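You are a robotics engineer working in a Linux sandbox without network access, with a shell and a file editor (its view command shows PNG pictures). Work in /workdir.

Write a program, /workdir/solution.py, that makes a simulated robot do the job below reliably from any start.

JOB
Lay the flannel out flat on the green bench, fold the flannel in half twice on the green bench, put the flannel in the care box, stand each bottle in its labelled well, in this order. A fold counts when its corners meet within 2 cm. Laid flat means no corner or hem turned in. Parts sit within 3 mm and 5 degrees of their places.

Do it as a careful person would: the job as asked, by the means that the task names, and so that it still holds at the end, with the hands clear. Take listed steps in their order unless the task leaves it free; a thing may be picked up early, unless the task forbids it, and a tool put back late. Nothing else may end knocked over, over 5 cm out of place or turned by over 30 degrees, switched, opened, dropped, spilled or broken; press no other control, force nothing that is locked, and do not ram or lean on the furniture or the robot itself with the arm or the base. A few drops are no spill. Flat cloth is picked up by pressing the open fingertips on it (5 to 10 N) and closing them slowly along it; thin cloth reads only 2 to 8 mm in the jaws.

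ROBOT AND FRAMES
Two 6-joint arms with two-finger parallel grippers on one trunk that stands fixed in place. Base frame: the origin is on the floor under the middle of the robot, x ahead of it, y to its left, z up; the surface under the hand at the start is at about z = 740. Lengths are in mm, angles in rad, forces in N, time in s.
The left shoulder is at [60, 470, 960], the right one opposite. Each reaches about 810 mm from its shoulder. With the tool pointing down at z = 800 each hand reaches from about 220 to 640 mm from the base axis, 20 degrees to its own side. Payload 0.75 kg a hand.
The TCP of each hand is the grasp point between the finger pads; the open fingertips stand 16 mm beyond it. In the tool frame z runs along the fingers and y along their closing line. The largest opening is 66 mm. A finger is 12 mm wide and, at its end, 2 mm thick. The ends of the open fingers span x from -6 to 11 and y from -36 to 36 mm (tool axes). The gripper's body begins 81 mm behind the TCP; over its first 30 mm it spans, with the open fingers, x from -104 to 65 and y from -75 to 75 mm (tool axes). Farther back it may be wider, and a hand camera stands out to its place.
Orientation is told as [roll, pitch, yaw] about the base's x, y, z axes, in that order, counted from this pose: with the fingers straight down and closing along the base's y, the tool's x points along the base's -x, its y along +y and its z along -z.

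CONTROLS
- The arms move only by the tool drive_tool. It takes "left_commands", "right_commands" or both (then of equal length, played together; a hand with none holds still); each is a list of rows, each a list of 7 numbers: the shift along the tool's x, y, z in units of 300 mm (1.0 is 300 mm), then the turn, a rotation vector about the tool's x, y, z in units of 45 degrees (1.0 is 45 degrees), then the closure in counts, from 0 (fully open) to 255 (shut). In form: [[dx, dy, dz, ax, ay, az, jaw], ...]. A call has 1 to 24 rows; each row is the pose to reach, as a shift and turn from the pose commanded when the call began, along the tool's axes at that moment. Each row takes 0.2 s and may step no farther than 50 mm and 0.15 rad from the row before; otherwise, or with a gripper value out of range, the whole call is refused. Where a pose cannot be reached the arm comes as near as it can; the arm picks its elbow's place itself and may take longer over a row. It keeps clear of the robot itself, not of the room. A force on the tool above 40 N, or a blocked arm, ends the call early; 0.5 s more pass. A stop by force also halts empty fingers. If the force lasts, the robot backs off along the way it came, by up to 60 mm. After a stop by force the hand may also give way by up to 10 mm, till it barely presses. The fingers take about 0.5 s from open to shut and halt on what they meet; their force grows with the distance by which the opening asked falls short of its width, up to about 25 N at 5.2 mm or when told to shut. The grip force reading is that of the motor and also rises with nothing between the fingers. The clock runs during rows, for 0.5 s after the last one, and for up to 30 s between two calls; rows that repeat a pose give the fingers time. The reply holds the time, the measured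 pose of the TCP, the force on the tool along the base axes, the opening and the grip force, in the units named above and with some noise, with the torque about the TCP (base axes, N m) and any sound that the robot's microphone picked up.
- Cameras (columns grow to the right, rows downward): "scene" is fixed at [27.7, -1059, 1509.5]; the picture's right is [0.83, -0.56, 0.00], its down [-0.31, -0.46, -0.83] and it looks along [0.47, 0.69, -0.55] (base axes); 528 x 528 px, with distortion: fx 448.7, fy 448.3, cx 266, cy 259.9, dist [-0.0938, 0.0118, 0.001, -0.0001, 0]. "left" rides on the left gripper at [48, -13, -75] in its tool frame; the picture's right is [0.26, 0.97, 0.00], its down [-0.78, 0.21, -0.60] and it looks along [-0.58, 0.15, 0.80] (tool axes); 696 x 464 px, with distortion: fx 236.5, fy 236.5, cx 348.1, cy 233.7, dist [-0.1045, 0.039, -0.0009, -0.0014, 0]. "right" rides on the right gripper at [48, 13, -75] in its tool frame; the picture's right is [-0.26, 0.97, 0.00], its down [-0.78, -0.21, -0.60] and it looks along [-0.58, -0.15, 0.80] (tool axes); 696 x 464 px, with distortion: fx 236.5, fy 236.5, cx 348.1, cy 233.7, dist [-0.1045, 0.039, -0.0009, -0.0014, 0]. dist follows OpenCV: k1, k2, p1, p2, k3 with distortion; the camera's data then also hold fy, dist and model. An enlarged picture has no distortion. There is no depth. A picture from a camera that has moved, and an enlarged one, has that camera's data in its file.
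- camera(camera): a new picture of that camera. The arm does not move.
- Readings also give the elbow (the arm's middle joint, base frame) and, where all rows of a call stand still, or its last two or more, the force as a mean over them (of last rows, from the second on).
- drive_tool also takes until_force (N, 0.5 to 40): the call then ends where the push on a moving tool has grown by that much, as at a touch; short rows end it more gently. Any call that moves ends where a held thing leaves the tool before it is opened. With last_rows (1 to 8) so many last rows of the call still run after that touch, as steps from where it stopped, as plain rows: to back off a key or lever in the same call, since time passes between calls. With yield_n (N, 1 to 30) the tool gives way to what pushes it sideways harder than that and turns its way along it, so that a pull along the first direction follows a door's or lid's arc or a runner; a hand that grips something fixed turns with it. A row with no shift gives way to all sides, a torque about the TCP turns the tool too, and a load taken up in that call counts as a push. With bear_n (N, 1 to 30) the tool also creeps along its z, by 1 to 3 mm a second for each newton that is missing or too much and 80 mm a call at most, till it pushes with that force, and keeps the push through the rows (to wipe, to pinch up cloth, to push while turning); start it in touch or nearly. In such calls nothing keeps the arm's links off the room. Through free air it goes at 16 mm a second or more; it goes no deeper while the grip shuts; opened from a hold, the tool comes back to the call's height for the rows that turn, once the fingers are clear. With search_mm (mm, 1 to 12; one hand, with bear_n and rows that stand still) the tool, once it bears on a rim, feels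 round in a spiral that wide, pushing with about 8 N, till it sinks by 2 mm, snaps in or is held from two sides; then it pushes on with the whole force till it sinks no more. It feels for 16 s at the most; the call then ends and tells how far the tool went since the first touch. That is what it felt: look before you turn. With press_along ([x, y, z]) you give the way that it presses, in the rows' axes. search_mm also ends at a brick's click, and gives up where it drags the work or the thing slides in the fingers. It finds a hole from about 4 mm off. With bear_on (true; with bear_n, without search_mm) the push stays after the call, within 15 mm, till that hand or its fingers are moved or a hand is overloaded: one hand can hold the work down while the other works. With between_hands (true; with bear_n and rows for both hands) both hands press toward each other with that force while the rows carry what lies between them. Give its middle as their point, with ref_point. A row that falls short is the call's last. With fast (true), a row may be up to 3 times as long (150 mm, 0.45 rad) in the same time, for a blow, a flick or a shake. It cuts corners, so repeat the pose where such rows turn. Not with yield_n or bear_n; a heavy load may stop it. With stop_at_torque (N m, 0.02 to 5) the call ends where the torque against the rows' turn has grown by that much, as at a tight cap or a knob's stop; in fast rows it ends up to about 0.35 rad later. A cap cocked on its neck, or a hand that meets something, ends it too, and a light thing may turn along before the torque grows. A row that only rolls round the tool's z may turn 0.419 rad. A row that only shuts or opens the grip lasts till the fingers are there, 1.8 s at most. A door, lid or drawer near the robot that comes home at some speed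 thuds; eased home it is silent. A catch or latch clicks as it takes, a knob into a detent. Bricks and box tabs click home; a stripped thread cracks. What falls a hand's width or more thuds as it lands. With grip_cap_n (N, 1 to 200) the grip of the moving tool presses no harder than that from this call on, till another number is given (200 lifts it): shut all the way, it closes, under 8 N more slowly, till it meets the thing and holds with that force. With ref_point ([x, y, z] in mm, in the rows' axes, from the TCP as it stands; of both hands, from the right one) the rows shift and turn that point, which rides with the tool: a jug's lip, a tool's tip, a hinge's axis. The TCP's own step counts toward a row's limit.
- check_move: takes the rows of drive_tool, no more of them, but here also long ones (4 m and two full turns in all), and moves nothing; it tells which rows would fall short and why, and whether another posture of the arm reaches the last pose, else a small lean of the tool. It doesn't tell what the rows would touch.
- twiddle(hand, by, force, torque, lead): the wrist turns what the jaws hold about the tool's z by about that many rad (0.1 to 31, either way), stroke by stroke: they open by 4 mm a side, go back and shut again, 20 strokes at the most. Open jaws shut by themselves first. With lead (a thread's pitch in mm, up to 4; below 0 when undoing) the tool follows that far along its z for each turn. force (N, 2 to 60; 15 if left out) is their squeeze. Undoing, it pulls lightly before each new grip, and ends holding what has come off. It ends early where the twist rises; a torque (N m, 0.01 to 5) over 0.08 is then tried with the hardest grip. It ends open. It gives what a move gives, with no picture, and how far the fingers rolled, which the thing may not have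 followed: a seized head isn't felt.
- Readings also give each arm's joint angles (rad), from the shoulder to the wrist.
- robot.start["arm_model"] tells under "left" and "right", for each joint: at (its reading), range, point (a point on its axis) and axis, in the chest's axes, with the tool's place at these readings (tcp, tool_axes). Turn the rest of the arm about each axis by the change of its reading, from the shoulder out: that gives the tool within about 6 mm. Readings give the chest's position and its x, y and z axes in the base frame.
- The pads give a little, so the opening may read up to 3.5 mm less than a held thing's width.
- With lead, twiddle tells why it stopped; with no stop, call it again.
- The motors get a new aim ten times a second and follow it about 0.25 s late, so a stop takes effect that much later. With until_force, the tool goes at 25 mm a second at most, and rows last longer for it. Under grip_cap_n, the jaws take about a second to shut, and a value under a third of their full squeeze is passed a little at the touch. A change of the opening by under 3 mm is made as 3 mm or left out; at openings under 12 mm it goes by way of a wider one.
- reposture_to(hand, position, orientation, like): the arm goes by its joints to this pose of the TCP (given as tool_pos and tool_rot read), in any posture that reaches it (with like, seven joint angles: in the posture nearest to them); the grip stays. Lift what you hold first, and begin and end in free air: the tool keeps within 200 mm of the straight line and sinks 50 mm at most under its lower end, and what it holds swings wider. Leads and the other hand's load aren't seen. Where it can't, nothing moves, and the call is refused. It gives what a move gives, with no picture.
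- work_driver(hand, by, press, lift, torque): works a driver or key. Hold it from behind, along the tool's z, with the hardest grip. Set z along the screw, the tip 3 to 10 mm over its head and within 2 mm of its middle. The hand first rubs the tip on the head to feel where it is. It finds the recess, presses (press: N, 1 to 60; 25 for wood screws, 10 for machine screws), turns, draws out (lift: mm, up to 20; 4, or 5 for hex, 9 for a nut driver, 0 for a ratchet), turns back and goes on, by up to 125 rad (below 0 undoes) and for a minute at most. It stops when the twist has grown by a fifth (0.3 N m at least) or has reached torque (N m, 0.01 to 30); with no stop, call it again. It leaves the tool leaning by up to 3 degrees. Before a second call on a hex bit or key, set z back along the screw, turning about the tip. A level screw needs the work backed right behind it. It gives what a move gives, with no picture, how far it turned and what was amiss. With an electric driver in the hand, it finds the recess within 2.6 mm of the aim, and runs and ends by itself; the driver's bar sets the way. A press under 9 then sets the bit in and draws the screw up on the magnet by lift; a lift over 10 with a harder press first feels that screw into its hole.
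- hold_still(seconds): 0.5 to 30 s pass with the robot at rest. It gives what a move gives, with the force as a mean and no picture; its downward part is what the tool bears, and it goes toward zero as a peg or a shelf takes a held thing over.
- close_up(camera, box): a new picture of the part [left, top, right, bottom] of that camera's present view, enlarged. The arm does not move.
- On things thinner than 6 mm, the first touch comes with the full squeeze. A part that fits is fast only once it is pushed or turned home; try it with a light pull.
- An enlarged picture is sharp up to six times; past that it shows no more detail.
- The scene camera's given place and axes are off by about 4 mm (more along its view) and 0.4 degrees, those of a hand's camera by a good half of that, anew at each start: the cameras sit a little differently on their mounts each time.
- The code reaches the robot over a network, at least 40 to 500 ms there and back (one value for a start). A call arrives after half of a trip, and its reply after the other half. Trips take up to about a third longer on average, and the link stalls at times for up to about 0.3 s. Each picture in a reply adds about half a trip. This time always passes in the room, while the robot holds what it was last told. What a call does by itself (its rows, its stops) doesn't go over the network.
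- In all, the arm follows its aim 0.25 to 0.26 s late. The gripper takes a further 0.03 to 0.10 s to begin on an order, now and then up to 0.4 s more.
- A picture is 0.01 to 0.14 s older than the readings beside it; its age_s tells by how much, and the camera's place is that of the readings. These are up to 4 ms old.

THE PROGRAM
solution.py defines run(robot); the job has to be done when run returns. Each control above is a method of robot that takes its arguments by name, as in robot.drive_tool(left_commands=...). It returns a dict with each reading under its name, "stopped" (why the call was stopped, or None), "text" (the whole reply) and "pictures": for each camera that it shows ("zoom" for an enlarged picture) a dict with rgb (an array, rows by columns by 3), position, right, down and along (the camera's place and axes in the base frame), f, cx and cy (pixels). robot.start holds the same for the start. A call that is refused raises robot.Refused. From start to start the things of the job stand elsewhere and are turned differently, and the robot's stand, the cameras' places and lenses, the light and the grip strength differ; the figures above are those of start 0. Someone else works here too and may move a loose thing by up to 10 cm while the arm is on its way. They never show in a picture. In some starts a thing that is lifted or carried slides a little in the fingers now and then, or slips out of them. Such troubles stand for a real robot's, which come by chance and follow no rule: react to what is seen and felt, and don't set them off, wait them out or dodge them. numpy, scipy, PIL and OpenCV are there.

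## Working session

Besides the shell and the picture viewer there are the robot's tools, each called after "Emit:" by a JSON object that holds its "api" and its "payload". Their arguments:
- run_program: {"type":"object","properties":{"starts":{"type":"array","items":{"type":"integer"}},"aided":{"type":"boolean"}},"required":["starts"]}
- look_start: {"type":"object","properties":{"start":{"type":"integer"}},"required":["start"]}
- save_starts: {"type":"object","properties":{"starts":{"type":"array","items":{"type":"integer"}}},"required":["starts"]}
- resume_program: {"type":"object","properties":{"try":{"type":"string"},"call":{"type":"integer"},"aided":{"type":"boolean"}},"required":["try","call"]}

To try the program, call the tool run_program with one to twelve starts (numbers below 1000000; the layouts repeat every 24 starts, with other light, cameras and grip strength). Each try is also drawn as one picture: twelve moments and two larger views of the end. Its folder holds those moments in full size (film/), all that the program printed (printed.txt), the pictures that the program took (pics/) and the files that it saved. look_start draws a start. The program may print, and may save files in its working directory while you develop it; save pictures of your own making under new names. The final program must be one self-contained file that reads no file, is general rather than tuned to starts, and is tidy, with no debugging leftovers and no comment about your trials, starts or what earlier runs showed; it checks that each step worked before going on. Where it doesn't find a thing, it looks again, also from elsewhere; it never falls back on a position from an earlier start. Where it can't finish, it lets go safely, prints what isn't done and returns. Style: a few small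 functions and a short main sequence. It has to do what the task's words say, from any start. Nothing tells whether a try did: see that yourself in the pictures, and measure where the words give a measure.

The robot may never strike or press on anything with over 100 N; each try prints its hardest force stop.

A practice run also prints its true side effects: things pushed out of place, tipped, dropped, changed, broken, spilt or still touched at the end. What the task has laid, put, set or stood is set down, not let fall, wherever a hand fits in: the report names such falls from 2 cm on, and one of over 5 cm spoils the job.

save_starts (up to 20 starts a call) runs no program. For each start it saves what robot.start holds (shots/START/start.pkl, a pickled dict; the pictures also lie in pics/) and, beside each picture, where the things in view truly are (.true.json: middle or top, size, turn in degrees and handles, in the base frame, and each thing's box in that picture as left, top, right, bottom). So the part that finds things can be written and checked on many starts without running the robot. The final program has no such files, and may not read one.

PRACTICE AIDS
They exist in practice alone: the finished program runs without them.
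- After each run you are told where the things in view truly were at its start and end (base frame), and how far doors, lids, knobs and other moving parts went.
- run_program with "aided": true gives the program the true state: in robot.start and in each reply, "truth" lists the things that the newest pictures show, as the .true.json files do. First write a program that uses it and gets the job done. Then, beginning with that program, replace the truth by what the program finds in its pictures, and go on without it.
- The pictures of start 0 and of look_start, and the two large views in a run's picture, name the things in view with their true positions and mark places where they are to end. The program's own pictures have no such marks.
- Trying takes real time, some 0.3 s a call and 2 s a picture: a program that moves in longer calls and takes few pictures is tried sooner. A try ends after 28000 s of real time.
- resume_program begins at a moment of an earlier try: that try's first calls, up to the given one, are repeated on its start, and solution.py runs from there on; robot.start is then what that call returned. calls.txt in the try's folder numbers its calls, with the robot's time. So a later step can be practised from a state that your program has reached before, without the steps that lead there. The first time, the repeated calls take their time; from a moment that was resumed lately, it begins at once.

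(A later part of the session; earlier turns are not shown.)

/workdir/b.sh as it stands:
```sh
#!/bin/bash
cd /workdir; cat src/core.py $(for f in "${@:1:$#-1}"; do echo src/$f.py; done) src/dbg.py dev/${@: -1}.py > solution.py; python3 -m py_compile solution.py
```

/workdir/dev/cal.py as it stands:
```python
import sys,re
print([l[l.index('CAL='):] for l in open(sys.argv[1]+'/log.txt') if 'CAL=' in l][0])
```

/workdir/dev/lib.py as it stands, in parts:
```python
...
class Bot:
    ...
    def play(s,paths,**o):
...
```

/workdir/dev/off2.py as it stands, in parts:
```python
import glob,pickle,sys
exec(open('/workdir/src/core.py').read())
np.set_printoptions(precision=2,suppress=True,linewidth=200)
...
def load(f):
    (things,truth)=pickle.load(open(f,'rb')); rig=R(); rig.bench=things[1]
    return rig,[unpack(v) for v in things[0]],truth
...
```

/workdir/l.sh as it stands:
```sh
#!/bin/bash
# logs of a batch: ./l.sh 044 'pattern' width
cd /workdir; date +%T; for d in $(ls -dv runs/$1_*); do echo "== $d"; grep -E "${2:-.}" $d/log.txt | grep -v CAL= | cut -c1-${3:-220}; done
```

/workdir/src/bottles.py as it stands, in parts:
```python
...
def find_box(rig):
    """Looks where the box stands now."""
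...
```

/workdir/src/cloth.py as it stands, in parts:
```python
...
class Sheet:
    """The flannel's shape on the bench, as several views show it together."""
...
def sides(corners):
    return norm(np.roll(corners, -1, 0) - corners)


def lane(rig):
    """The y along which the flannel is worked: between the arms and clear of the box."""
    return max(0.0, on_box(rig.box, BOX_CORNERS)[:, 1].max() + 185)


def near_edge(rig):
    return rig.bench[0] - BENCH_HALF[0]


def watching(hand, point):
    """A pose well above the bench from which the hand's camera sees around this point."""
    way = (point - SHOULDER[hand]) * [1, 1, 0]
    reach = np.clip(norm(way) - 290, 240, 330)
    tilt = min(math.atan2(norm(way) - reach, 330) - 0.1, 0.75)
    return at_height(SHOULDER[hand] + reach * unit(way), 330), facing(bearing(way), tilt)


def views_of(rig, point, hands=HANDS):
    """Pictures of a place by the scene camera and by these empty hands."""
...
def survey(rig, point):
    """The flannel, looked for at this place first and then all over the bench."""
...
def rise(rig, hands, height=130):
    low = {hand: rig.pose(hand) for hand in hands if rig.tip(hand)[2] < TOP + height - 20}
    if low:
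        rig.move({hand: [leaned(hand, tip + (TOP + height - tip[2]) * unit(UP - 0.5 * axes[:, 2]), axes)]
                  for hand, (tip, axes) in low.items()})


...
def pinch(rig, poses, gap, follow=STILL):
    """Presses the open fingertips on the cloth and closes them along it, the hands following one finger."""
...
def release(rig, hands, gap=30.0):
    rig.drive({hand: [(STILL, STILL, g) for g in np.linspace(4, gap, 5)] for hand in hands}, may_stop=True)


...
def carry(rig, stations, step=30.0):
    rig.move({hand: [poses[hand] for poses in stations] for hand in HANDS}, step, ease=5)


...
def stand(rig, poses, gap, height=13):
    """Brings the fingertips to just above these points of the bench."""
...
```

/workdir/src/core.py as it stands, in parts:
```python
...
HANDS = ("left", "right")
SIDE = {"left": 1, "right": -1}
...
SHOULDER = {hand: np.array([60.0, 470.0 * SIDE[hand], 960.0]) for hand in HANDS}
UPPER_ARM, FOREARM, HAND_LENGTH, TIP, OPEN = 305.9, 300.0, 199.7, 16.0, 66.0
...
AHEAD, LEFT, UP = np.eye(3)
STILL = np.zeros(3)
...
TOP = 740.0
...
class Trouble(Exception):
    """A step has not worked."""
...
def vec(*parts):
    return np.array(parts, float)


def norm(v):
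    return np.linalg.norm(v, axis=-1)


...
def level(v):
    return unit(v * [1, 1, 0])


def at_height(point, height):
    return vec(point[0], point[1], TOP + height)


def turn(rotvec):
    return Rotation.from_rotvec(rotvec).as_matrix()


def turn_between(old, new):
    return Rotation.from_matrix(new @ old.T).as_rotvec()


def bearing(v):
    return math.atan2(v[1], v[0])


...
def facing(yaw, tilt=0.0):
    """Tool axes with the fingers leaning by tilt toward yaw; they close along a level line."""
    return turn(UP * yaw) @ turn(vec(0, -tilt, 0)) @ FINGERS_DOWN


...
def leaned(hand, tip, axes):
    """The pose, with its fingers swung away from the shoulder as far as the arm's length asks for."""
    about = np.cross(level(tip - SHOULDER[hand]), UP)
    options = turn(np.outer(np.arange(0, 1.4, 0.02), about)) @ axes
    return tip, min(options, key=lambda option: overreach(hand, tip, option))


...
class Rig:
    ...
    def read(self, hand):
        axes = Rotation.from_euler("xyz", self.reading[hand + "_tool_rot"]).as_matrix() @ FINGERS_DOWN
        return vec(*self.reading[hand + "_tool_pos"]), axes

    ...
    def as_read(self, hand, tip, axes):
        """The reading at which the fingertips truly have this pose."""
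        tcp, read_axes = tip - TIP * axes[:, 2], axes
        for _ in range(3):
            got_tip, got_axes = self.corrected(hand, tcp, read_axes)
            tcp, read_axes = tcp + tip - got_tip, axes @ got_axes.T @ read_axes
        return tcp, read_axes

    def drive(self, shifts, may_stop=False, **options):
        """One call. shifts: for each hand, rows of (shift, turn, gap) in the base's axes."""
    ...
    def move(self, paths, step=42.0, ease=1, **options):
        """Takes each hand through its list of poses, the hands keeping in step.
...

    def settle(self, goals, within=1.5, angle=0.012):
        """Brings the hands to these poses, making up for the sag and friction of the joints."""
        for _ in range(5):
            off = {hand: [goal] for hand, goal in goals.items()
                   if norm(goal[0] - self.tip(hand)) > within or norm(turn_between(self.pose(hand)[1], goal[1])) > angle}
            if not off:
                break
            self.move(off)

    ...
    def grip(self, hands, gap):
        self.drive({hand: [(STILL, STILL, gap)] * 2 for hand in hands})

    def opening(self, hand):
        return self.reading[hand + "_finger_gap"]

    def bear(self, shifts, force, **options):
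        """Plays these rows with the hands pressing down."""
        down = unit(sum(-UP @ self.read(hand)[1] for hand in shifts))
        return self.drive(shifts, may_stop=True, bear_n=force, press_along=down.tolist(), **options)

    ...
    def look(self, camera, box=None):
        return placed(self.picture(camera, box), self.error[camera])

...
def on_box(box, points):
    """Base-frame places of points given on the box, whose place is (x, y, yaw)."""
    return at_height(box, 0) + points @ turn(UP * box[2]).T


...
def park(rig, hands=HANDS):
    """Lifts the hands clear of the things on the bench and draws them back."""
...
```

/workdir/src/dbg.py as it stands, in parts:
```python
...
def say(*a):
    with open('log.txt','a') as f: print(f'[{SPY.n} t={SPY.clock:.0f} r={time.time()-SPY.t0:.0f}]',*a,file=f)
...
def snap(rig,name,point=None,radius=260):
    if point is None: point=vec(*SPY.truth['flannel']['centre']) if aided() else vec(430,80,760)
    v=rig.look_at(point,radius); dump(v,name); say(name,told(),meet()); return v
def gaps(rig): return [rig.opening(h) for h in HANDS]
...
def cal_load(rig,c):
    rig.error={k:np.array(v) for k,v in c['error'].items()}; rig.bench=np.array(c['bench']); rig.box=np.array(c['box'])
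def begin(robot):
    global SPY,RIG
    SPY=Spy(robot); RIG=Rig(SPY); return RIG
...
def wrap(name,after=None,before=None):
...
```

```bash
cd /workdir; ./l.sh 061 'probe|TROUBLE|DONE|picked|lowered|STOP' 130 | sed 's/ t=[0-9]* r=[0-9]*//'
```

```text
17:45:51
== runs/061_start3
[80] picked oil held [ 3.   1.  35.9] tilt 0.04 gap 26.4
[89] probe high read [0.9 0.2] z 30.7 true [1.5 0. ] z 31.0 tilt 0 box [368.0, -444.0] -90.0
[90] lowered to 2.9 (8, 0) [-3.0, -0.1, 18.8]
[91] probe down read [0.9 0.1] z 2.9 true [0.5 0. ] z 4.0 tilt 0 box [368.0, -444.0] -90.0
[93] DONE oil {'name': 'oil bottle', 'centre': [427.0, -575.0, 789.0], 'size': [28.0, 28.0, 90.0], 'yaw': -46.0, 'tilt
[109] picked polish held [32.1  0.3 39.7] tilt 0.51 gap 34.6
[113] lowered to -0.8 (4,) [-0.7, -0.8, 5.7]
[136] picked polish held [-1.5  1.7 45.9] tilt 0.00 gap 34.5
[146] probe high read [-3.6  1.7] z 30.0 true [-3.  1.] z 30.0 tilt 1 box [368.0, -444.0] -90.0
[147] lowered to 3.2 (8, 0) [-0.2, -0.4, 11.8]
[148] probe down read [ 1.9 -0.5] z 3.2 true [1. 0.] z 4.0 tilt 0 box [369.0, -445.0] -90.0
[150] DONE polish {'name': 'polish bottle', 'centre': [319.0, -576.0, 795.0], 'size': [36.0, 36.0, 102.0], 'yaw': -142
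== runs/061_start10
[80] picked oil held [10.6 -0.6 33.1] tilt 0.23 gap 26.7
[90] probe high read [1.8 0.1] z 30.9 true [2.5 0. ] z 31.0 tilt 1 box [468.0, -344.0] -90.0
[91] lowered to 23.0 (8, 0) [-2.3, 0.3, 10.8]
[92] probe down read [ 2.7 -0.1] z 23.0 true [1.5 0. ] z 23.0 tilt 1 box [469.0, -344.0] -90.0
[93] lowered to 3.4 (8, 2) [-6.2, 0.0, 11.5]
[94] probe down read [ 1.4 -0.5] z 3.4 true [0.5 0. ] z 4.0 tilt 0 box [469.0, -344.0] -90.0
[96] DONE oil {'name': 'oil bottle', 'centre': [528.0, -475.0, 789.0], 'size': [28.0, 28.0, 90.0], 'yaw': 153.0, 'tilt
[115] picked polish held [53.1 -0.9 23. ] tilt 0.93 gap 34.5
[120] lowered to -0.7 (4,) [-10.9, -1.8, 7.1]
[147] picked polish held [ 8.7 -0.5 46.6] tilt 0.16 gap 34.8
[154] probe high read [-1.  -0.3] z 31.5 true [ 1. -1.] z 31.0 tilt 1 box [469.0, -344.0] -90.0
[155] lowered to 24.9 (8, 0) [-6.2, 0.8, 11.4]
[156] probe down read [ 4.1 -0. ] z 24.9 true [ 4. -1.] z 25.0 tilt 3 box [469.0, -344.0] -90.0
[157] lowered to 4.9 (8, 2) [-4.3, -0.3, 11.2]
[158] probe down read [ 5.3 -0.1] z 4.9 true [ 1.7 -0.1] z 5.0 tilt 4 box [471.0, -344.0] -89.0
[160] DONE polish {'name': 'polish bottle', 'centre': [421.0, -476.0, 795.0], 'size': [36.0, 36.0, 102.0], 'yaw': -85.
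== runs/061_start15
[76] picked polish held [-2.   1.  45.6] tilt 0.01 gap 34.6
[82] probe high read [ 0.3 -0.3] z 30.9 true [1. 0.] z 32.0 tilt 0 box [368.0, -244.0] -90.0
[83] lowered to 6.9 (8, 0) [1.0, 0.9, 3.5]
[84] probe down read [ 0.2 -0.8] z 6.9 true [0. 0.] z 8.0 tilt 0 box [369.0, -244.0] -90.0
[86] DONE polish {'name': 'polish bottle', 'centre': [318.0, -375.0, 795.0], 'size': [36.0, 36.0, 102.0], 'yaw': 165.0
[102] picked oil held [29.3  1.  27.6] tilt 0.56 gap 26.7
[106] lowered to -0.9 (4,) [-2.9, 1.2, 7.8]
[129] picked oil held [ 0.   1.2 34.7] tilt 0.00 gap 26.4
[136] probe high read [ 0.4 -0.6] z 31.1 true [ 1.5 -1. ] z 31.0 tilt 0 box [369.0, -244.0] -90.0
[137] lowered to 12.4 (8, 0) [0.2, 0.7, 3.9]
[138] probe down read [-0.4  0. ] z 12.4 true [0.5 0. ] z 12.0 tilt 0 box [369.0, -244.0] -90.0
[139] lowered to 3.4 (8, 2) [-1.4, -0.3, 13.4]
[140] probe down read [0.6 0.2] z 3.4 true [1.5 0. ] z 4.0 tilt 0 box [369.0, -244.0] -90.0
[142] DONE oil {'name': 'oil bottle', 'centre': [429.0, -385.0, 789.0], 'size': [28.0, 28.0, 90.0], 'yaw': 42.0, 'tilt
== runs/061_start23
[76] picked polish held [-1.7  0.5 45.8] tilt 0.00 gap 34.6
[86] probe high read [-2.   1.4] z 30.0 true [-1.  2.] z 30.0 tilt 1 box [368.0, -344.0] -90.0
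[87] lowered to 23.4 (8, 0) [-6.0, 0.0, 23.1]
[88] probe down read [1.2 0. ] z 23.4 true [1. 1.] z 24.0 tilt 0 box [368.0, -344.0] -90.0
[89] lowered to 3.6 (8, 2) [-2.1, 0.0, 10.7]
[90] probe down read [2.2 1.1] z 3.6 true [0. 0.] z 4.0 tilt 0 box [370.0, -343.0] -90.0
[92] DONE polish {'name': 'polish bottle', 'centre': [319.0, -474.0, 795.0], 'size': [36.0, 36.0, 102.0], 'yaw': 85.0,
[112] picked oil held [12.7  1.2 29.4] tilt 0.31 gap 26.2
[119] lowered to -0.3 (4,) [-7.8, 0.7, 5.7]
[142] picked oil held [-0.2  1.  34.1] tilt 0.00 gap 26.2
[152] probe high read [-1.   0.1] z 30.2 true [1.5 0. ] z 30.0 tilt 0 box [370.0, -343.0] -90.0
[153] lowered to 25.7 (8, 0) [-3.3, 0.0, 11.3]
[154] probe down read [4.1 0.3] z 25.7 true [5.5 0. ] z 26.0 tilt 0 box [370.0, -343.0] -90.0
[155] lowered to 25.7 (8, 2) [-0.9, -0.6, 11.0]
[156] probe down read [4.4 0.4] z 25.7 true [5.5 0. ] z 26.0 tilt 0 box [370.0, -343.0] -90.0
[157] lowered to 25.7 (10, 4) [-5.1, 0.0, 15.1]
[158] probe down read [5.3 0. ] z 25.7 true [5.5 0. ] z 26.0 tilt 0 box [371.0, -343.0] -90.0
[159] lowered to 23.6 (10, 6) [-10.0, 0.7, 20.8]
[160] probe down read [6.3 0.7] z 23.6 true [5.5 1. ] z 26.0 tilt 2 box [371.0, -343.0] -90.0
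[167] probe high read [ 0.4 -0. ] z 31.2 true [1.5 0. ] z 32.0 tilt 1 box [371.0, -343.0] -90.0
[168] lowered to 2.2 (8, 0) [0.4, 0.9, 13.1]
[169] probe down read [-0.1 -0.1] z 2.2 true [-0.8 -1. ] z 4.0 tilt 0 box [371.0, -343.0] -89.0
[171] DONE oil {'name': 'oil bottle', 'centre': [431.0, -474.0, 789.0], 'size': [28.0, 28.0, 90.0], 'yaw': 34.0, 'tilt
```

```bash
cd /workdir; for f in fl e25 e26 e28 e29 e31 e32; do echo "#### $f"; cat dev/$f.py; done | cut -c1-260
```

```text
#### fl
def corner_near(sheet, point):
    """corner and the directions of its two hems"""
    near = np.flatnonzero(norm(sheet.outline - point) < 45)
    k = near[sheet.angles(26)[near].argmin()]
    lines = []
    for sign in (1, -1):
        pts = sheet.outline[(k + sign * np.arange(6, 40)) % len(sheet.outline)]
        way = np.linalg.svd(pts - pts.mean(0))[2][0]
        lines.append((pts.mean(0), way * np.sign(way @ (pts[-1] - pts[0]))))
    (p, a), (q, b) = lines
    s = np.linalg.lstsq(np.c_[a, -b], q - p, rcond=None)[0]
    return p + s[0] * a, a, b
def rest(rig, hands, n=2, **k):
    return rig.drive({h: [(np.zeros(3), np.zeros(3), rig.gap[h])] * n for h in hands}, **k)
def take_q(rig, hand, point, along, yaw, gap, inset, side, tilt=0.0, press=6.0):
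    axes = facing(yaw, tilt)
    while not reaches(hand, at_height(point, -25), axes) and tilt < 0.9: tilt += 0.02; axes = facing(yaw, tilt)
    rig.gap[hand] = OPEN
    rig.move({hand: [(at_height(point + 20 * along, 0) + 120 * unit(UP - axes[:, 2]), axes)]})
    view = rig.look(hand); keep('aim', [view], rig.bench)
    c, a, b = corner_near(Sheet(rig, [view]), point)
    if a @ along < b @ along: a, b = b, a
    place = c + a * (side + gap / 2) + b * inset
    say('corner', c, a, b, 'truth', own()[norm(own() - c).argmin()])
    ok = pinch(rig, hand, place, axes, gap, press)
    dump(rig.look(hand), 'pinched')
    return ok, c, place, axes
def aim2(rig, points, yaws, tilt=0.0):
    axes={}
    for h in points:
        t=tilt
        while not reaches(h, at_height(points[h], -25), facing(yaws[h],t)) and t < 0.9: t += 0.02
        axes[h]=t
    t=max(axes.values()); axes={h:facing(yaws[h],t) for h in points}
    rig.gap.update({h:OPEN for h in points})
    rig.move({h: [(at_height(points[h], 0) + 120 * unit(UP - axes[h][:, 2]), axes[h])] for h in points})
    out={}
    for h in points:
        view = rig.look(h); out[h]=corner_near(Sheet(rig, [view]), points[h])
    return out, axes
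def pinch2(rig, places, axes, gap, inward, share=0.8, press=6.0):
    hands=list(places)
    tips={h:at_height(places[h], 0) - 2 * toward(bearing(places[h] - SHOULDER[h])) for h in hands}
    rig.gap.update({h:gap for h in hands})
    rig.move({h: [(tips[h] + 50 * UP, axes[h]), (tips[h] + 18 * UP, axes[h])] for h in hands})
    rig.settle({h: (tips[h] + 13 * UP, axes[h]) for h in hands})
    gaps = [gap] * 11 + [*np.linspace(gap, 0, 11)] + [0.0] * 2
    if rig.drive({h: [(inward[h]*share*(gap-g)/2, np.zeros(3), g) for g in gaps] for h in hands}, may_stop=True,
                 bear_n=press, press_along=(-UP @ rig.read(hands[0])[1]).tolist()):
        rest(rig,hands,3,may_stop=True)
    for h in hands: state(rig, h, f'pinch {gap} at {places[h][:2]}')
X=vec(1,0,0); Y=vec(0,1,0); Z0=np.zeros(3)
def opening(rig,hands,gap=30): rig.drive({h: [(Z0,Z0, g) for g in np.linspace(4, gap, 5)] for h in hands},may_stop=True)
def meet():
    c=own(); d=norm(c[:,None]-c)[np.triu_indices(4,1)]; say('corner distances',np.sort(d).round())
def pinchn(rig,poses,gap,press=6.0):
    hands=list(poses); rig.gap.update({h:gap for h in hands})
    rig.move({h: [(at_height(p,60),a),(at_height(p,22),a)] for h,(p,a) in poses.items()})
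    rig.settle({h: (at_height(p,16)-3*toward(bearing(p-SHOULDER[h])),a) for h,(p,a) in poses.items()})
    gaps = [gap] * 11 + [*np.linspace(gap, 0, 11)] + [0.0] * 2
    if rig.drive({h: [(Z0,Z0,g) for g in gaps] for h in hands}, may_stop=True, bear_n=press, press_along=(-UP @ rig.read(hands[0])[1]).tolist()): rest(rig,hands,3,may_stop=True)
    for h in hands: state(rig,h,f'pinch {gap} at {poses[h][0][:2]}')
def strip(sheet):
    (cx,cy),(w,hh),ang=cv2.minAreaRect(sheet.outline[:,:2].astype(np.float32)); say('rect',round(cx),round(cy),round(w),round(hh),round(ang))
    return vec(cx,cy,TOP),toward(math.radians(ang)+(0 if w>hh else math.pi/2))
def rolled(way,lean):
    "closing along way; the fingers trail against it by lean"
    a=facing(bearing(way)+math.pi/2); return turn(np.cross(UP,way)*lean)@a
def down(rig,h): return (-UP @ rig.read(h)[1]).tolist()
def bear(rig,h,rows,n): return rig.drive({h:rows},may_stop=True,bear_n=n,press_along=down(rig,h))
def fit_tilt(h,p,yaw,t=0.0):
    while not reaches(h,at_height(p,-25),facing(yaw,t)) and t<.9: t+=.02
    return facing(yaw,t)
def spread(rig,hands,gap,n=3,outward=None):
    gaps=[0.0]*6+[*np.linspace(3,gap,10)]+[gap]
    rig.drive({h:[(Z0 if outward is None else outward[h]*g/2,Z0,g) for g in gaps] for h in hands},may_stop=True,bear_n=n,press_along=down(rig,hands[0]))
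def rows_to(rig,stations,**k):
    "one row per station"
    sh={}
    for h in stations[0]:
        tcp,a=rig.read(h); sh[h]=[]
        for s in stations:
            g=rig.as_read(h,*s[h]); sh[h].append((g[0]-tcp,turn_between(a,g[1]),rig.gap[h]))
    return rig.drive(sh,**k)
def dab(rig,h,p,ax,n=4):
    rig.gap[h]=0; rig.move({h:[(at_height(p,32),ax)]}); rig.settle({h:(at_height(p,22)-2*toward(bearing(p-SHOULDER[h])),ax)})
    bear(rig,h,[(Z0,Z0,0)]*12,n); t=rig.tip(h); rig.move({h:[(at_height(t,45),ax)]}); return t
def leaned(hand, tip, axes, R=560):
    about = np.cross(unit((tip - SHOULDER[hand]) * [1, 1, 0]), UP)
    for lean in np.arange(0, 1.3, 0.02):
        a=turn(about * lean) @ axes
        if norm(tip-215.7*a[:,2]-SHOULDER[hand])<=R: break
    return tip, a
def resid(rig,goals,tag): say(tag,[(h[0],(rig.tip(h)-g[0]).round(1).tolist(),round(float(np.degrees(norm(turn_between(g[1],rig.pose(h)[1])))),1),rig.reading[h+'_ft_force'],rig.reading[h+'_finger_gap']) for h,g in goals.items()])
def pinchs(rig,poses,gap,press=6.0):
    hands=list(poses); rig.gap.update({h:gap for h in hands})
    rig.move({h: [(at_height(p,60),a),(at_height(p,22),a)] for h,(p,a) in poses.items()})
    g={h: (at_height(p,16)-2*toward(bearing(p-SHOULDER[h])),a) for h,(p,a) in poses.items()}
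    rig.settle(g); resid(rig,poses,'above')
    for h in hands: bear(rig,h,[(Z0,Z0,gap)]*10,press); resid(rig,poses,'touch '+h)
    gaps = [gap] * 3 + [*np.linspace(gap, 0, 11)] + [0.0] * 2
    if rig.drive({h: [(Z0,Z0,g) for g in gaps] for h in hands}, may_stop=True, bear_n=press, press_along=unit(np.sum([down(rig,h) for h in hands],0)).tolist()): rest(rig,hands,3,may_stop=True)
    resid(rig,poses,'shut')
def pinchm(rig,poses,gap,press=6.0):
    hands=list(poses); rig.gap.update({h:gap for h in hands})
    low={h:11+11*math.sin(tilt_of(a)) for h,(p,a) in poses.items()}
    rig.move({h: [(at_height(p,60),a),(at_height(p,low[h]+10),a)] for h,(p,a) in poses.items()})
    rig.settle({h: (at_height(p,low[h]),a) for h,(p,a) in poses.items()}); resid(rig,poses,'above')
    gaps = [gap] * 9 + [*np.linspace(gap, 0, 13)] + [0.0] * 2
    if rig.drive({h: [(Z0,Z0,g) for g in gaps] for h in hands}, may_stop=True, bear_n=press, press_along=unit(np.sum([down(rig,h) for h in hands],0)).tolist()): rest(rig,hands,3,may_stop=True)
    resid(rig,poses,'shut')
def hem_grip(rig,h,p,inward,gap,outside=4,press=6.0,share=1.0,tilt=0.0,roll=0.0):
    "outer finger on the bench; the inner finger stays put"
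    yaw=bearing(inward)+math.pi/2
    if toward(yaw)@(p-SHOULDER[h])<0: yaw+=math.pi
    ax=turn(np.cross(inward,UP)*roll)@facing(yaw,tilt); c=at_height(p+inward*(gap/2-outside),0); rig.gap[h]=gap
    low=12+11*math.sin(tilt)
    rig.move({h:[(at_height(c,90),ax),(at_height(c,low+10),ax)]}); rig.settle({h:(at_height(c,low),ax)}); resid(rig,{h:(c,ax)},'above')
    gaps=[gap]*8+[*np.linspace(gap,0,14)]+[0.0]*2
    if bear(rig,h,[(inward*share*(gap-g)/2,Z0,g) for g in gaps],press): rest(rig,[h],3,may_stop=True)
    resid(rig,{h:(c,ax)},'shut'); return ax
def quad(sheet):
    "corners near-right, far-right, far-left, near-left"
    corners=np.c_[cv2.boxPoints(cv2.minAreaRect(sheet.outline[:,:2].astype(np.float32))),[TOP]*4].astype(float)
    mid=corners.mean(0); corners=np.array(sorted(corners,key=lambda c:bearing(c-mid)))
    for window in (25,12,8):
        lines=[]
        for a,b in zip(corners,np.roll(corners,-1,0)):
            way=unit(b-a); s=(sheet.outline-a)@way/norm(b-a); off=(sheet.outline-a)@np.cross(UP,way)
            pts=sheet.outline[(s>.08)&(s<.92)&(np.abs(off)<window),:2]
            if len(pts)<10: pts=np.array([a,b])[:,:2]
            lines.append(cv2.fitLine(pts.astype(np.float32),cv2.DIST_HUBER,0,.01,.01).ravel())
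        corners=np.array([at_height(p[2:]+p[:2]*np.linalg.solve(np.c_[p[:2],-q[:2]],q[2:]-p[2:])[0],0) for p,q in zip(lines[-1:]+lines,lines)])
    return corners
def fold1(rig,c,y0,gap=44,inset=14,taut=3):
    mids={'left':(c[2]+c[3])/2,'right':(c[0]+c[1])/2}
    across=unit((mids['left']-mids['right'])*[1,1,0])
    places={h:mids[h]-SIDE[h]*across*inset for h in HANDS}
    axes={h:facing(bearing(-SIDE[h]*across),0.35) for h in HANDS}
    rig.move({h:[(at_height(places[h],130)+SIDE[h]*50*Y,axes[h])] for h in HANDS})
    pinchm(rig,{h:(places[h],axes[h]) for h in HANDS},gap); snap(rig,'held1',None,200)
    half=(norm(places['left']-places['right'])+taut)/2; mid=(rig.tip('left')+rig.tip('right'))/2
    def at(x,z,lean=0,y=y0,way=Y): return {h:leaned(h,at_height(vec(x,y,0)+SIDE[h]*half*way,z),turn(-Y*lean)@facing(bearing(-SIDE[h]*way),.35)) for h in HANDS}
    L=159-gap/2; lean=.3
    carry(rig,[at(mid[0],40,0,mid[1],across),at(mid[0],L+50,0,mid[1],across),at(540,L+45,lean)],22); rig.settle(at(540,L+20,lean),2,.1); snap(rig,'hang1',vec(540,y0,820),200)
    rows_to(rig,[at(470,L+6,lean),at(385,L-45,lean),at(370,L-60,lean),at(370,L-60,lean)],fast=True)
    carry(rig,[at(322,14,0)],18)
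    opening(rig,HANDS); rise(rig,HANDS)
def sideways(way,lean,hand):
    "closing in the upright plane through way; fingers lean toward way"
    yaw=bearing(way)+math.pi/2
    if toward(yaw)[0]<0: yaw+=math.pi
    return turn(np.cross(way,UP)*lean)@facing(yaw)
def fold1k(rig,c,y0,gap=44,inset=14,taut=3,tilt=.5):
    "fold 1, keeping hold"
    mids={'left':(c[2]+c[3])/2,'right':(c[0]+c[1])/2}
    across=unit((mids['left']-mids['right'])*[1,1,0])
    places={h:mids[h]-SIDE[h]*across*inset for h in HANDS}
    axes={h:facing(bearing(-SIDE[h]*across),tilt) for h in HANDS}
    rig.move({h:[(at_height(places[h],130)+SIDE[h]*50*Y,axes[h])] for h in HANDS})
    pinchm(rig,{h:(places[h],axes[h]) for h in HANDS},gap); snap(rig,'held1',None,200)
    half=(norm(places['left']-places['right'])+taut)/2; mid=(rig.tip('left')+rig.tip('right'))/2
    def at(x,z,lean=0,y=y0,way=Y): return {h:leaned(h,at_height(vec(x,y,0)+SIDE[h]*half*way,z),turn(-Y*lean)@facing(bearing(-SIDE[h]*way),tilt)) for h in HANDS}
    L=159-gap/2; lean=.3
    carry(rig,[at(mid[0],40,0,mid[1],across),at(mid[0],L+50,0,mid[1],across),at(540,L+45,lean)],22); rig.settle(at(540,L+20,lean),2,.1); snap(rig,'hang1',vec(540,y0,820),200)
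    rows_to(rig,[at(470,L+6,lean),at(385,L-45,lean),at(370,L-60,lean),at(370,L-60,lean)],fast=True)
    carry(rig,[at(325,22,0)],18)
def gaps(rig): return [rig.reading[h+'_finger_gap'] for h in HANDS]
def hemax(s,lean,b=.4): return turn(Y*s)@turn(X*lean)@facing(0,b)
def shut(rig,h,gap,n=8): rig.drive({h:[(Z0,Z0,g) for g in np.linspace(gap,0,n)]+[(Z0,Z0,0)]*2},may_stop=True)
#### e25
def run(robot):
    rig=begin(robot); cal_load(rig,CAL)
    c=quad(survey(rig,vec(500,60,740))); say(c[:,:2].tolist())
    fold1k(rig,c,40); snap(rig,'fold1',None,200); meet()
    opening(rig,['right'],36); rise(rig,['right'],90); snap(rig,'one',None,200); meet()
    t=rig.tip('left'); say('left tip',t)
    l=(at_height(t+vec(8,-4,0),55),facing(-math.pi/2,.7)); rig.move({'left':[l]},12); rig.settle({'left':l}); snap(rig,'raised',at_height(t,30),130); meet()
    r=(at_height(t+vec(6,-70,0),40),facing(math.pi/2,.7)); rig.gap['right']=50
    rig.move({'right':[(r[0]+vec(0,-50,65),r[1])]}); dump(rig.look('right'),'cam')
    rig.move({'right':[r]},15); rig.settle({'right':r}); dump(rig.look('right'),'cam'); snap(rig,'astride',at_height(t,30),130)
    rig.drive({'right':[(Z0,Z0,g) for g in np.linspace(50,0,8)]+[(Z0,Z0,0)]*2},may_stop=True); say(gaps(rig)); dump(rig.look('right'),'cam'); snap(rig,'taken',at_height(t,30),130); meet()
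    opening(rig,['left'],36); rig.move({'left':[(l[0]+vec(0,60,50),l[1])]},20)
    L=sideways(-Y,.95,'left'); rig.gap['left']=50
    rig.move({'left':[(at_height(t+vec(50,90,0),70),L)]}); snap(rig,'ready',at_height(t,30),130); dump(rig.look('left'),'lcam'); meet()
    rig.move({'right':[(r[0]+vec(0,0,35),turn(-Y*.4)@r[1])]},12); snap(rig,'up',at_height(t,30),130); dump(rig.look('left'),'lcam'); meet()
#### e26
def run(robot):
    rig=begin(robot); cal_load(rig,CAL); t=vec(324,184.5,765); rig.gap['right']=0; rig.gap['left']=66
    r,ra=rig.pose('right'); say('r',r)
    rig.move({'right':[(at_height(r+vec(5,-5,0),75),ra)]},12)
    g=(at_height(t+vec(16,-16,0),36),hemax(.7,-1.1))
    rig.move({'left':[(g[0]+vec(0,80,15),g[1])]}); snap(rig,'up',at_height(t,30),130); dump(rig.look('left'),'lcam'); meet()
    rig.move({'left':[(g[0]+vec(0,50,0),g[1]),g]},15); rig.settle({'left':g}); dump(rig.look('left'),'lcam'); snap(rig,'astride',at_height(t,30),130)
    shut(rig,'left',66); say(gaps(rig)); dump(rig.look('left'),'lcam'); snap(rig,'taken',at_height(t,30),130); meet()
    rig.move({'right':[(at_height(r+vec(0,0,0),35),ra)],'left':[(at_height(t+vec(55,-5,0),42),hemax(0,-.9))]},12); snap(rig,'flat',at_height(t,30),130); meet()
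    opening(rig,['right'],36); rig.move({'right':[(at_height(r+vec(0,-40,0),100),ra),watching('right',vec(390,100,740))]}); snap(rig,'alone',None,200); meet()
    rig.move({'left':[(at_height(vec(388,340,0),32),hemax(0,-.9))]},20,ease=5); snap(rig,'dragged',None,200); dump(rig.look('left'),'lcam'); dump(rig.look('right'),'rcam'); meet(); state(rig,'left','held')
#### e28
def run(robot):
    rig=begin(robot); cal_load(rig,CAL); h='left'; rig.gap['right']=0; rig.gap[h]=66; B=.3
    r,ra=rig.pose('right'); p,a=rig.pose(h)
    def low(p,a): return a[:,1]*np.sign(a[2,1])
    say('lower tip',p-33*low(p,a))
    def by_lower(x,y,z,a,gap=66): return at_height(vec(x,y,0),z)+gap/2*low(0,a),a
    rig.move({h:[by_lower(345,180,8,hemax(.3,-1.0,B)),by_lower(380,182,7,hemax(0,-.95,B)),by_lower(412,182,7,hemax(0,-.95,B))],
              'right':[(at_height(r,z),ra) for z in (62,48,36)]},10)
    g=by_lower(412,182,6,hemax(0,-.95,B)); rig.settle({h:g}); dump(rig.look(h),'lcam'); snap(rig,'slid',vec(390,190,760),130); meet()
    n=low(*g); gs=list(np.linspace(66,0,12))+[0,0]
    rig.drive({h:[(-n*(66-x)*.3,Z0,x) for x in gs]},may_stop=True); say(gaps(rig)); dump(rig.look(h),'lcam'); snap(rig,'taken',vec(390,190,760),130); meet(); state(rig,h,'held')
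    opening(rig,['right'],36); rig.move({'right':[(at_height(r+vec(0,-40,0),100),ra),watching('right',vec(390,100,740))]})
    t=rig.tip(h)
    rig.move({h:[(at_height(vec(t[0]+8,340,0),32),hemax(0,-.9,B))]},20,ease=5); snap(rig,'dragged',None,200); meet(); state(rig,'left','held')
    t=rig.tip(h); c=own(); far=c[2]; near=(c[0]+c[1])/2; dx=far[0]-near[0]; y=far[1]+(near[1]-t[1])+5
    def at(f,y,z,l): return leaned(h,at_height(vec(t[0]+dx*f,y,0),z),hemax(0,l,B))
    rig.move({h:[at(.1,315,85,-.5),at(.45,225,128,-.1)]},20,ease=5); snap(rig,'top',None,170)
    rig.move({h:[at(.75,160,105,.25),at(1,y+5,48,.5)]},18,ease=5); snap(rig,'near',None,130); meet()
    rig.settle({h:at(1,y,26,.5)},2,.1); snap(rig,'end',None,130); meet(); state(rig,h,'end')
    opening(rig,[h],26); snap(rig,'open',None,130); meet()
    rig.move({h:[at(1,y-45,45,.5),at(1,y-50,120,.4)]},12); park(rig); snap(rig,'fold2',None,130); meet()
#### e29
def run(robot):
    rig=begin(robot); cal_load(rig,CAL); h='left'; rig.gap[h]=0; t=rig.tip(h); B=.3
    def at(y,z,l): return leaned(h,at_height(vec(t[0]-12*(339-y)/260,y,0),z),hemax(0,l,B))
    rig.move({h:[at(325,58,-.4),at(292,72,.15)]},14,ease=3); snap(rig,'top',None,170)
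    rig.move({h:[at(250,68,.45),at(215,66,.5)]},14,ease=3); snap(rig,'over',None,150); meet()
    rig.move({h:[at(150,66,.5)]},14,ease=3); snap(rig,'near',None,130); meet()
    rig.move({h:[at(85,45,.5)]},14,ease=3)
    rig.settle({h:at(80,24,.5)},2,.1); snap(rig,'end',None,130); meet(); state(rig,h,'end')
    opening(rig,[h],26); snap(rig,'open',None,130); meet()
    rig.move({h:[at(45,45,.45),at(45,120,.4)]},12); park(rig); snap(rig,'fold2',None,130); meet()
#### e31
def run(robot):
    rig=begin(robot); cal_load(rig,CAL); B=.3
    c=quad(survey(rig,vec(380,120,740))); say(c[:,:2].tolist()); meet()
    m=c.mean(0); h='left'; rig.gap[h]=66
    y0=-.75+math.pi/2
    A=facing(y0); rig.move({h:[(at_height(m,120),A),(at_height(m,30),A)]}); rig.settle({h:(at_height(m,20),A)})
    bear(rig,h,[(Z0,Z0,66)]*10,4); state(rig,h,'press'); snap(rig,'pressed',None,130); meet()
    t=rig.tip(h)
    for half in range(2):
        st=[{h:(at_height(t+X*40*f,t[2]-TOP),facing(y0-math.pi*f))} for f in (half+np.arange(1,17)/16)/2]
        rows_to(rig,st,may_stop=True,bear_n=4,press_along=down(rig,h)); state(rig,h,'turned'); snap(rig,'turned',None,130); meet()
    say(rig.reading['left_joint angles'])
    rig.move({h:[(at_height(rig.tip(h),100),rig.pose(h)[1])]}); snap(rig,'free',None,130); meet()
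    c=quad(survey(rig,vec(420,120,740))); say(c[:,:2].tolist()); meet()
#### e32
def run(robot):
    rig=begin(robot); cal_load(rig,CAL); B=.0
    c=quad(survey(rig,vec(420,120,740))); say(c[:,:2].tolist()); meet()
    k=(c[0]+c[1])/2; inw=np.cross(UP,unit(c[1]-c[0])); psi=bearing(inw)-math.pi/2
    def ax(psi,lean): return turn(UP*psi)@hemax(0,lean,B)
    A=ax(psi,.95); n=A[:,1]*np.sign(A[2,1]); G=50
    def by_lower(i,z): return at_height(k+i*inw,z)+G/2*n,A
    L=facing(bearing(-inw),.4); p=k+80*inw; rig.gap['right']=G; rig.gap['left']=66
    rig.move({'left':[(at_height(p,120),L),(at_height(p,30),L)],'right':[by_lower(-60,120),by_lower(-25,25)]})
    rig.settle({'left':(at_height(p,22),L),'right':by_lower(-20,8)})
    bear(rig,'left',[(Z0,Z0,66)]*10,4); state(rig,'left','press')
    h='right'; dump(rig.look(h),'rcam'); snap(rig,'pressed',None,130); meet()
    bear(rig,h,[(Z0,Z0,G)]*8,2); say('lower',rig.tip(h)-G/2*n,rig.reading['right_ft_force'])
    bear(rig,h,[(inw*d,Z0,G) for d in np.linspace(3,42,12)],2); say('lower',rig.tip(h)-G/2*n,rig.reading['right_ft_force']); dump(rig.look(h),'rcam'); snap(rig,'under',None,130); meet()
    gs=list(np.linspace(G,0,12))+[0,0]
    rig.drive({h:[(-n*(G-x)*.3,Z0,x) for x in gs]},may_stop=True); say(gaps(rig)); dump(rig.look(h),'rcam'); snap(rig,'shut',None,130); meet(); state(rig,h,'shut')
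    rig.move({'left':[(at_height(p+40*Y,120),L),watching('left',vec(380,0,740))]})
    t=rig.tip(h); box=rig.box
    def at(y,z,lean): return leaned(h,on_box(box,vec(0,y,z)),ax(box[2],lean))
    rig.move({h:[(at_height(t-30*inw,35),A),at(250,40,.95),at(150,62,.95)]},25,ease=5); snap(rig,'before',on_box(box,vec(0,160,30)),170); meet()
    rig.move({h:[at(70,62,.95),at(10,55,.9)]},15,ease=5); snap(rig,'over',on_box(box,vec(0,60,30)),170); meet()
    rig.move({h:[at(-35,45,.85),at(-58,24,.8)]},12,ease=5); snap(rig,'down',on_box(box,vec(0,0,20)),150); meet()
    opening(rig,[h],28); rig.move({h:[at(-95,58,.8),at(-105,130,.4)]},12); park(rig); snap(rig,'boxed',on_box(box,vec(0,0,20)),150); meet(); say(box)
```

```bash
cd /workdir; cat > src/fold.py <<'E'


# ---------------------------------------------------------------- folding the flannel and putting it away

def edgewise(lean, nod=0.3, yaw=0.0):
    """Tool axes with one finger above the other: the fingers lean by lean toward the left and by nod ahead."""
    return turn(UP * yaw) @ turn(AHEAD * lean) @ facing(0, nod)


def upward(axes):
    """The way from the lower fingertip to the upper one."""
    return axes[:, 1] * np.sign(axes[2, 1])


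def by_lower(point, height, axes, gap):
    """The pose that has the lower fingertip at this height above a point."""
    return at_height(point, height) + gap / 2 * upward(axes), axes


def clamp(rig, hand, least, share=0.3):
    """Shuts the fingers on layers at least this thick, the hand sinking by a share of their travel."""
    gap, way = rig.gap[hand], upward(rig.pose(hand)[1])
    rig.drive({hand: [(-share * (gap - g) * way, STILL, g) for g in [*np.linspace(gap, 0, 12), 0.0, 0.0]]}, may_stop=True)
    if rig.opening(hand) < least:
        raise Trouble("the fingers have missed a layer of the flannel")


def side_grip(sheet, hand):
    """The pose for pinching the middle of this hand's side hem."""
    corners = sheet.corners()
    inward = SIDE[hand] * level(corners[:2].mean(0) - corners[2:].mean(0))
    return (corners[2:] if hand == "left" else corners[:2]).mean(0) + 14 * inward, facing(bearing(inward), 0.5)


def first_fold(rig, sheet, length):
    """Lifts the flannel by the middles of its side hems and lays it down doubled; the hands keep hold of the fold."""
    for _ in range(2):
        poses = {hand: side_grip(sheet, hand) for hand in HANDS}
        rig.move({hand: [(at_height(point, 130) + SIDE[hand] * 50 * LEFT, axes)] for hand, (point, axes) in poses.items()})
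        rig.grip(HANDS, OPEN)
        sheets = {hand: Sheet(rig, [rig.look(hand)], sheet) for hand in HANDS}
        if norm(sheets["left"].middle - sheet.middle) < 12:
            break
        sheet = survey(rig, sheet.middle)
    poses = {hand: side_grip(sheets[hand], hand) for hand in HANDS}
    if not pinch(rig, poses, 44):
        raise Trouble("the fingers do not get hold of the side hems")
    across = poses["left"][0] - poses["right"][0]
    middle, half, hang = (rig.tip("left") + rig.tip("right")) / 2, norm(across) / 2 + 1.5, length / 2 - 19
    end = vec(max(325, near_edge(rig) + 35), max(lane(rig), 30), 0)

    def station(point, height, lean=0.0, way=LEFT):
        return {hand: leaned(hand, at_height(point + SIDE[hand] * half * way, height),
                             turn(-lean * LEFT) @ facing(bearing(-SIDE[hand] * way), 0.5)) for hand in HANDS}

    carry(rig, [station(middle, 40, 0, level(across)), station(middle, hang + 50, 0, level(across)),
                station(end + 215 * AHEAD, hang + 45, 0.3)], 22)
    rig.settle(station(end + 215 * AHEAD, hang + 20, 0.3), 2, 0.1)
    rig.play([station(end + x * AHEAD, hang + z, 0.3) for x, z in ((145, 6), (60, -45), (45, -60), (45, -60))], fast=True)
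    carry(rig, [station(end, 22)], 18)


def take_end(rig, length):
    """The right hand holds the fold up, so that the left one can take both layers of the strip's end by their faces."""
    end = rig.tip("left")
    release(rig, ["right"], 36)
    rise(rig, ["right"], 90)
    raised = at_height(end + vec(8, -4, 0), 55), facing(-math.pi / 2, 0.7)
    rig.move({"left": [raised]}, 12)
    rig.settle({"left": raised})
    ridge, astride = at_height(end + vec(6, -70, 0), 40), facing(math.pi / 2, 0.7)
    rig.gap["right"] = 50
    rig.move({"right": [(ridge + vec(0, -50, 65), astride)]})
    rig.move({"right": [(ridge, astride)]}, 15)
    rig.settle({"right": (ridge, astride)})
    clamp(rig, "right", 1.0, 0.0)
    release(rig, ["left"], 36)
    rig.move({"left": [(raised[0] + vec(0, 60, 50), raised[1])]}, 20)
    rig.gap["left"] = OPEN
    rig.move({"right": [(ridge + vec(5, -5, 35), astride)]}, 12)
    hem, axes = at_height(end + vec(16, -16, 0), 36), turn(0.7 * LEFT) @ edgewise(-1.1, 0.4)
    rig.move({"left": [(hem + vec(0, 80, 15), axes)]})
    rig.move({"left": [(hem + 50 * LEFT, axes), (hem, axes)]}, 15)
    rig.settle({"left": (hem, axes)})
    slide = [by_lower(end + vec(x, -3, 0), height, turn(swing * LEFT) @ edgewise(-0.95), OPEN)
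             for x, height, swing in ((21, 8, 0.3), (56, 7, 0), (length / 4 + 10, 6, 0))]
    rig.move({"left": slide, "right": [(at_height(ridge, height), astride) for height in (62, 48, 36)]}, 10)
    rig.settle({"left": slide[-1]})
    clamp(rig, "left", 1.0)
    release(rig, ["right"], 36)
    rig.move({"right": [(ridge + vec(0, -40, 60), astride)]})


def second_fold(rig, width):
    """Draws the strip out straight and turns the end that the left hand holds over onto the other end."""
    start = vec(rig.tip("left")[0] + 8, 335, TOP)
    rig.move({"right": [watching("right", start - 200 * LEFT)]})
    rig.move({"left": [(start + 32 * UP, edgewise(-0.9))]}, 20, ease=5)
    corners = Sheet(rig, views_of(rig, start - 170 * LEFT, ["right"])).corners()
    way, start = level(corners[:2].mean(0) - corners[2:].mean(0)), rig.tip("left")
    travel = 2 * (corners[:2].mean(0) - start) @ way - width - 10

    def pose(along, height, lean):
        return leaned("left", at_height(start + along * way, height), edgewise(lean, yaw=bearing(way) + math.pi / 2))

    rig.move({"left": [pose(14, 58, -0.4), pose(47, 72, 0.15), pose(89, 68, 0.45), pose(124, 66, 0.5),
                       pose(travel - 70, 66, 0.5), pose(travel - 5, 45, 0.5)]}, 14, ease=3)
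    rig.settle({"left": pose(travel, 24, 0.5)}, 2, 0.1)
    release(rig, ["left"], 26)
    rig.move({"left": [pose(travel + 35, 45, 0.45), pose(travel + 35, 120, 0.4)]}, 12)


def fold(rig, sheet):
    """Folds the flat flannel in half twice and returns the shape of the stack."""
    lengths = sides(sheet.corners())
    length, width = lengths[::2].mean(), lengths[1::2].mean()
    first_fold(rig, sheet, length)
    take_end(rig, length)
    second_fold(rig, width)
    stack = survey(rig, rig.tip("left") + 60 * LEFT)
    return stack


def press(rig, hand, point, axes):
    """Stands the open fingertips on the stack."""
    stand(rig, {hand: (point, axes)}, OPEN, 19)
    rig.bear({hand: [(STILL, STILL, OPEN)] * 10}, 4)


def turn_round(rig, stack):
    """Turns the stack on the bench, so that its last fold faces the box."""
    corners = stack.corners()
    yaw = bearing(stack.middle - SHOULDER["left"]) + math.pi / 2
    angle = math.pi + bearing(corners[1] + corners[2] - corners[0] - corners[3])
    press(rig, "left", corners.mean(0), facing(yaw))
    tip = rig.tip("left")
    for shares in np.arange(1, 33).reshape(2, 16) / 32:
        rig.play([{"left": (tip + 40 * share * AHEAD, facing(yaw - angle * share))} for share in shares],
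                 may_stop=True, bear_n=4, press_along=[0, 0, 1])
    rise(rig, ["left"])


def put_in_box(rig, stack):
    """The right hand takes the stack by its fold, while the left one holds it still, and draws it into the box."""
    corners = stack.corners()
    edge, inward = corners[:2].mean(0), np.cross(UP, level(corners[1] - corners[0]))
    axes, rig.gap["right"] = edgewise(0.95, 0, bearing(inward) - math.pi / 2), 50
    rig.move({"right": [by_lower(edge - 60 * inward, 120, axes, 50), by_lower(edge - 25 * inward, 25, axes, 50)]})
    rig.settle({"right": by_lower(edge - 20 * inward, 8, axes, 50)})
    press(rig, "left", edge + 80 * inward, facing(bearing(-inward), 0.4))
    rig.bear({"right": [(along * inward, STILL, 50) for along in [0] * 8 + [*np.linspace(3, 42, 12)]]}, 2)
    clamp(rig, "right", 2.5)
    rig.move({"left": [(at_height(edge + 120 * inward, 120), rig.pose("left")[1]), watching("left", on_box(rig.box, STILL))]})

    def pose(y, height, lean):
        return leaned("right", on_box(rig.box, vec(0, y, height)), edgewise(lean, 0, rig.box[2]))

    rig.move({"right": [(at_height(rig.tip("right") - 30 * inward, 35), axes), pose(230, 42, 0.95), pose(150, 62, 0.95)]},
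             25, ease=5)
    rig.move({"right": [pose(70, 62, 0.95), pose(10, 55, 0.9), pose(-27, 45, 0.85), pose(-47, 24, 0.8)]}, 14, ease=5)
    release(rig, ["right"], 28)
    rig.move({"right": [pose(-84, 58, 0.8), pose(-94, 130, 0.4)]}, 12)
E
python3 - <<'E'
s=open('/workdir/src/core.py').read()
s=s.replace('''    def settle(self, goals''','''    def play(self, stations, **options):
        """One call with a row for each of these stations, which give the hands' poses."""
        shifts = {}
        for hand in stations[0]:
            tcp, axes = self.read(hand)
            goals = [self.as_read(hand, *station[hand]) for station in stations]
            shifts[hand] = [(goal[0] - tcp, turn_between(axes, goal[1]), self.gap[hand]) for goal in goals]
        self.drive(shifts, **options)

    def settle(self, goals''')
open('/workdir/src/core.py','w').write(s)
d=open('/workdir/src/dbg.py').read()
d+='''
def _snap(name,radius=200): return lambda r,rig,*a: (snap(rig,name,None,radius),say('gaps',gaps(rig)))
wrap('first_fold',_snap('fold1')); wrap('second_fold',_snap('fold2',130)); wrap('turn_round',_snap('turned',130)); wrap('put_in_box',_snap('boxed',150))
wrap('clamp',lambda r,rig,h,*a: (say('clamp',h,rig.opening(h)),snap(rig,'clamp',rig.tip(h),150)))
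wrap('take_end',_snap('end_taken'))
'''
open('/workdir/src/dbg.py','w').write(d)
E
cat x.sh r.sh; cat dev/gl.py | head -30; for r in 047_start4 047_start10 047_start1 047_start3 047_start5 047_start14 046_start2 046_start8; do echo $r; grep -E "survey|FLAT" runs/$r/log.txt | tail -2 | cut -c1-200; done
```

```text
#!/bin/bash
# ./x.sh eN calibration-run
cd /workdir; (cat dev/gl.py dev/$1.py; python3 dev/cal.py runs/$2) > dev/x.py; ./b.sh $(cat dev/parts) x
#!/bin/bash
# show newest run's log and make its montage
cd /workdir; d=$(ls -d runs/* | tail -1); date +%T; echo $d; grep -v -E 'CAL=|fit ' $d/log.txt | cut -c1-${3:-230}; python3 dev/mv.py "$d/v*.jpg" ${1:-4} ${2:-0.7}
def hview(rig,h,p,name):
    "close oblique look by a hand, cropped round p"
    t,a=reaching(h,at_height(p,0),0,.35); rig.gap[h]=OPEN
    rig.move({h:[(at_height(p,0)+95*unit(UP-a[:,2])-25*level(p-SHOULDER[h]),a)]}); v=rig.look(h); u=v.project(p).astype(int)
    x,y=np.clip(u[0]-90,0,516),np.clip(u[1]-90,0,284); dump(v.rgb[y:y+180,x:x+180],name); say(name,told())
def best_axes(h,p,yaw):
    return min([o for y in (yaw,yaw+math.pi,yaw-math.pi) for o in pinch_poses(h,p,y)],key=lambda o:o[0])[2]
047_start4
[344 t=626 r=1201] survey area 79891 sides [269. 291. 292. 306.] miss [25. 23.  1. 33.] bulk [0.06, 0.09, 0.0, 0.04] [[575, 151, 743], [335, 106, 758], [337, -152, 741], [583, -133, 741]] open 0.86 to
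[376 t=679 r=1303] survey area 76131 sides [258. 315. 239. 309.] miss [13.  7. 34. 11.] bulk [0.02, 0.01, 0.04, 0.0] [[326, 122, 755], [463, 131, 741], [521, -143, 741], [294, -123, 744]] open 0.81 to
047_start10
[274 t=494 r=869] survey area 32332 sides [ 89. 254. 154. 372.] miss [15.  8. 11. 11.] bulk [0.05, 0.03, 0.14, 0.01] [[441, -71, 744], [442, 159, 783], [375, 285, 747], [403, 222, 746]] open 0.37 top 
[303 t=548 r=1074] survey area 65340 sides [271. 302. 170. 319.] miss [29.  3. 12. 10.] bulk [0.13, 0.1, 0.05, 0.0] [[587, -146, 756], [360, -39, 767], [483, 236, 743], [545, 128, 742]] open 0.72 top 
047_start1
[124 t=176 r=287] survey area 90628 sides [305. 292. 312. 292.] miss [2. 4. 3. 2.] bulk [0.0, 0.01, 0.0, 0.0] [[594, 151, 741], [584, -144, 741], [283, -130, 741], [285, 165, 742]] open 0.97 top 751.0
[124 t=176 r=287] FLAT
047_start3
[168 t=265 r=451] survey area 92653 sides [313. 294. 313. 293.] miss [1. 4. 3. 6.] bulk [0.0, 0.02, 0.0, 0.01] [[613, 118, 741], [607, -173, 741], [293, -165, 746], [301, 128, 741]] open 1.0 top 749.0
[168 t=265 r=451] FLAT
047_start5
[242 t=396 r=759] survey area 92151 sides [310. 294. 313. 294.] miss [3. 6. 5. 1.] bulk [0.01, 0.0, 0.01, 0.0] [[624, -105, 747], [627, 184, 741], [314, 186, 743], [317, -109, 742]] open 0.99 top 749.
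[242 t=396 r=759] FLAT
047_start14
[145 t=273 r=429] survey area 91179 sides [311. 294. 309. 288.] miss [3. 1. 6. 1.] bulk [0.0, 0.0, 0.0, 0.0] [[629, -63, 741], [632, 227, 742], [318, 232, 741], [313, -62, 746]] open 0.99 top 747.0
[145 t=273 r=429] FLAT
046_start2
[182 t=324 r=655] survey area 92747 sides [294. 312. 294. 314.] miss [1. 6. 2. 4.] bulk [0.0, 0.0, 0.02, 0.0] [[294, -168, 741], [583, -165, 741], [589, 150, 742], [295, 146, 741]] open 0.98 top 748.0
[182 t=324 r=655] FLAT
046_start8
[181 t=329 r=574] survey area 92437 sides [296. 313. 290. 316.] miss [5. 5. 3. 8.] bulk [0.0, 0.0, 0.0, 0.0] [[579, 169, 745], [297, 171, 744], [283, -145, 744], [576, -143, 741]] open 1.0 top 754.0
[181 t=329 r=574] FLAT
```

```bash
cd /workdir; echo "cloth bottles fold" > dev/parts; cat > dev/g30.py <<'E'
def run(robot):
    rig=begin(robot); cal_load(rig,CAL)
    try:
        sheet=survey(rig,vec(450,lane(rig),TOP))
        stack=fold(rig,sheet)
        turn_round(rig,stack); stack=survey(rig,stack.middle+40*X)
        find_box(rig); put_in_box(rig,stack)
    except Trouble: snap(rig,'trouble')
    park(rig); snap(rig,'end',None,150)
E
./x.sh g30 047_start3; python3 - <<'E'
import pickle,numpy as np
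for s in range(24):
    p=pickle.load(open(f'/workdir/shots/{s}/start.pkl','rb'))['pictures']['scene']; print(s,np.round(p['position']).astype(int).tolist(),end='; ')
E
```

```text
0 [28, -1059, 1510]; 1 [491, 561, 1844]; 2 [676, -1084, 1468]; 3 [646, -1140, 1474]; 4 [-233, -842, 1990]; 5 [397, -1056, 2074]; 6 [49, -802, 1736]; 7 [669, -1053, 1479]; 8 [-849, -1689, 2103]; 9 [395, 920, 2037]; 10 [513, 501, 1842]; 11 [339, 536, 1849]; 12 [626, -990, 1647]; 13 [668, -1082, 2038]; 14 [221, 1129, 1778]; 15 [634, -889, 1695]; 16 [571, 793, 1663]; 17 [360, 817, 2039]; 18 [404, -1013, 1548]; 19 [406, 845, 1534]; 20 [403, 698, 1732]; 21 [647, 520, 1856]; 22 [654, -759, 1702]; 23 [270, -914, 1725]; 
```

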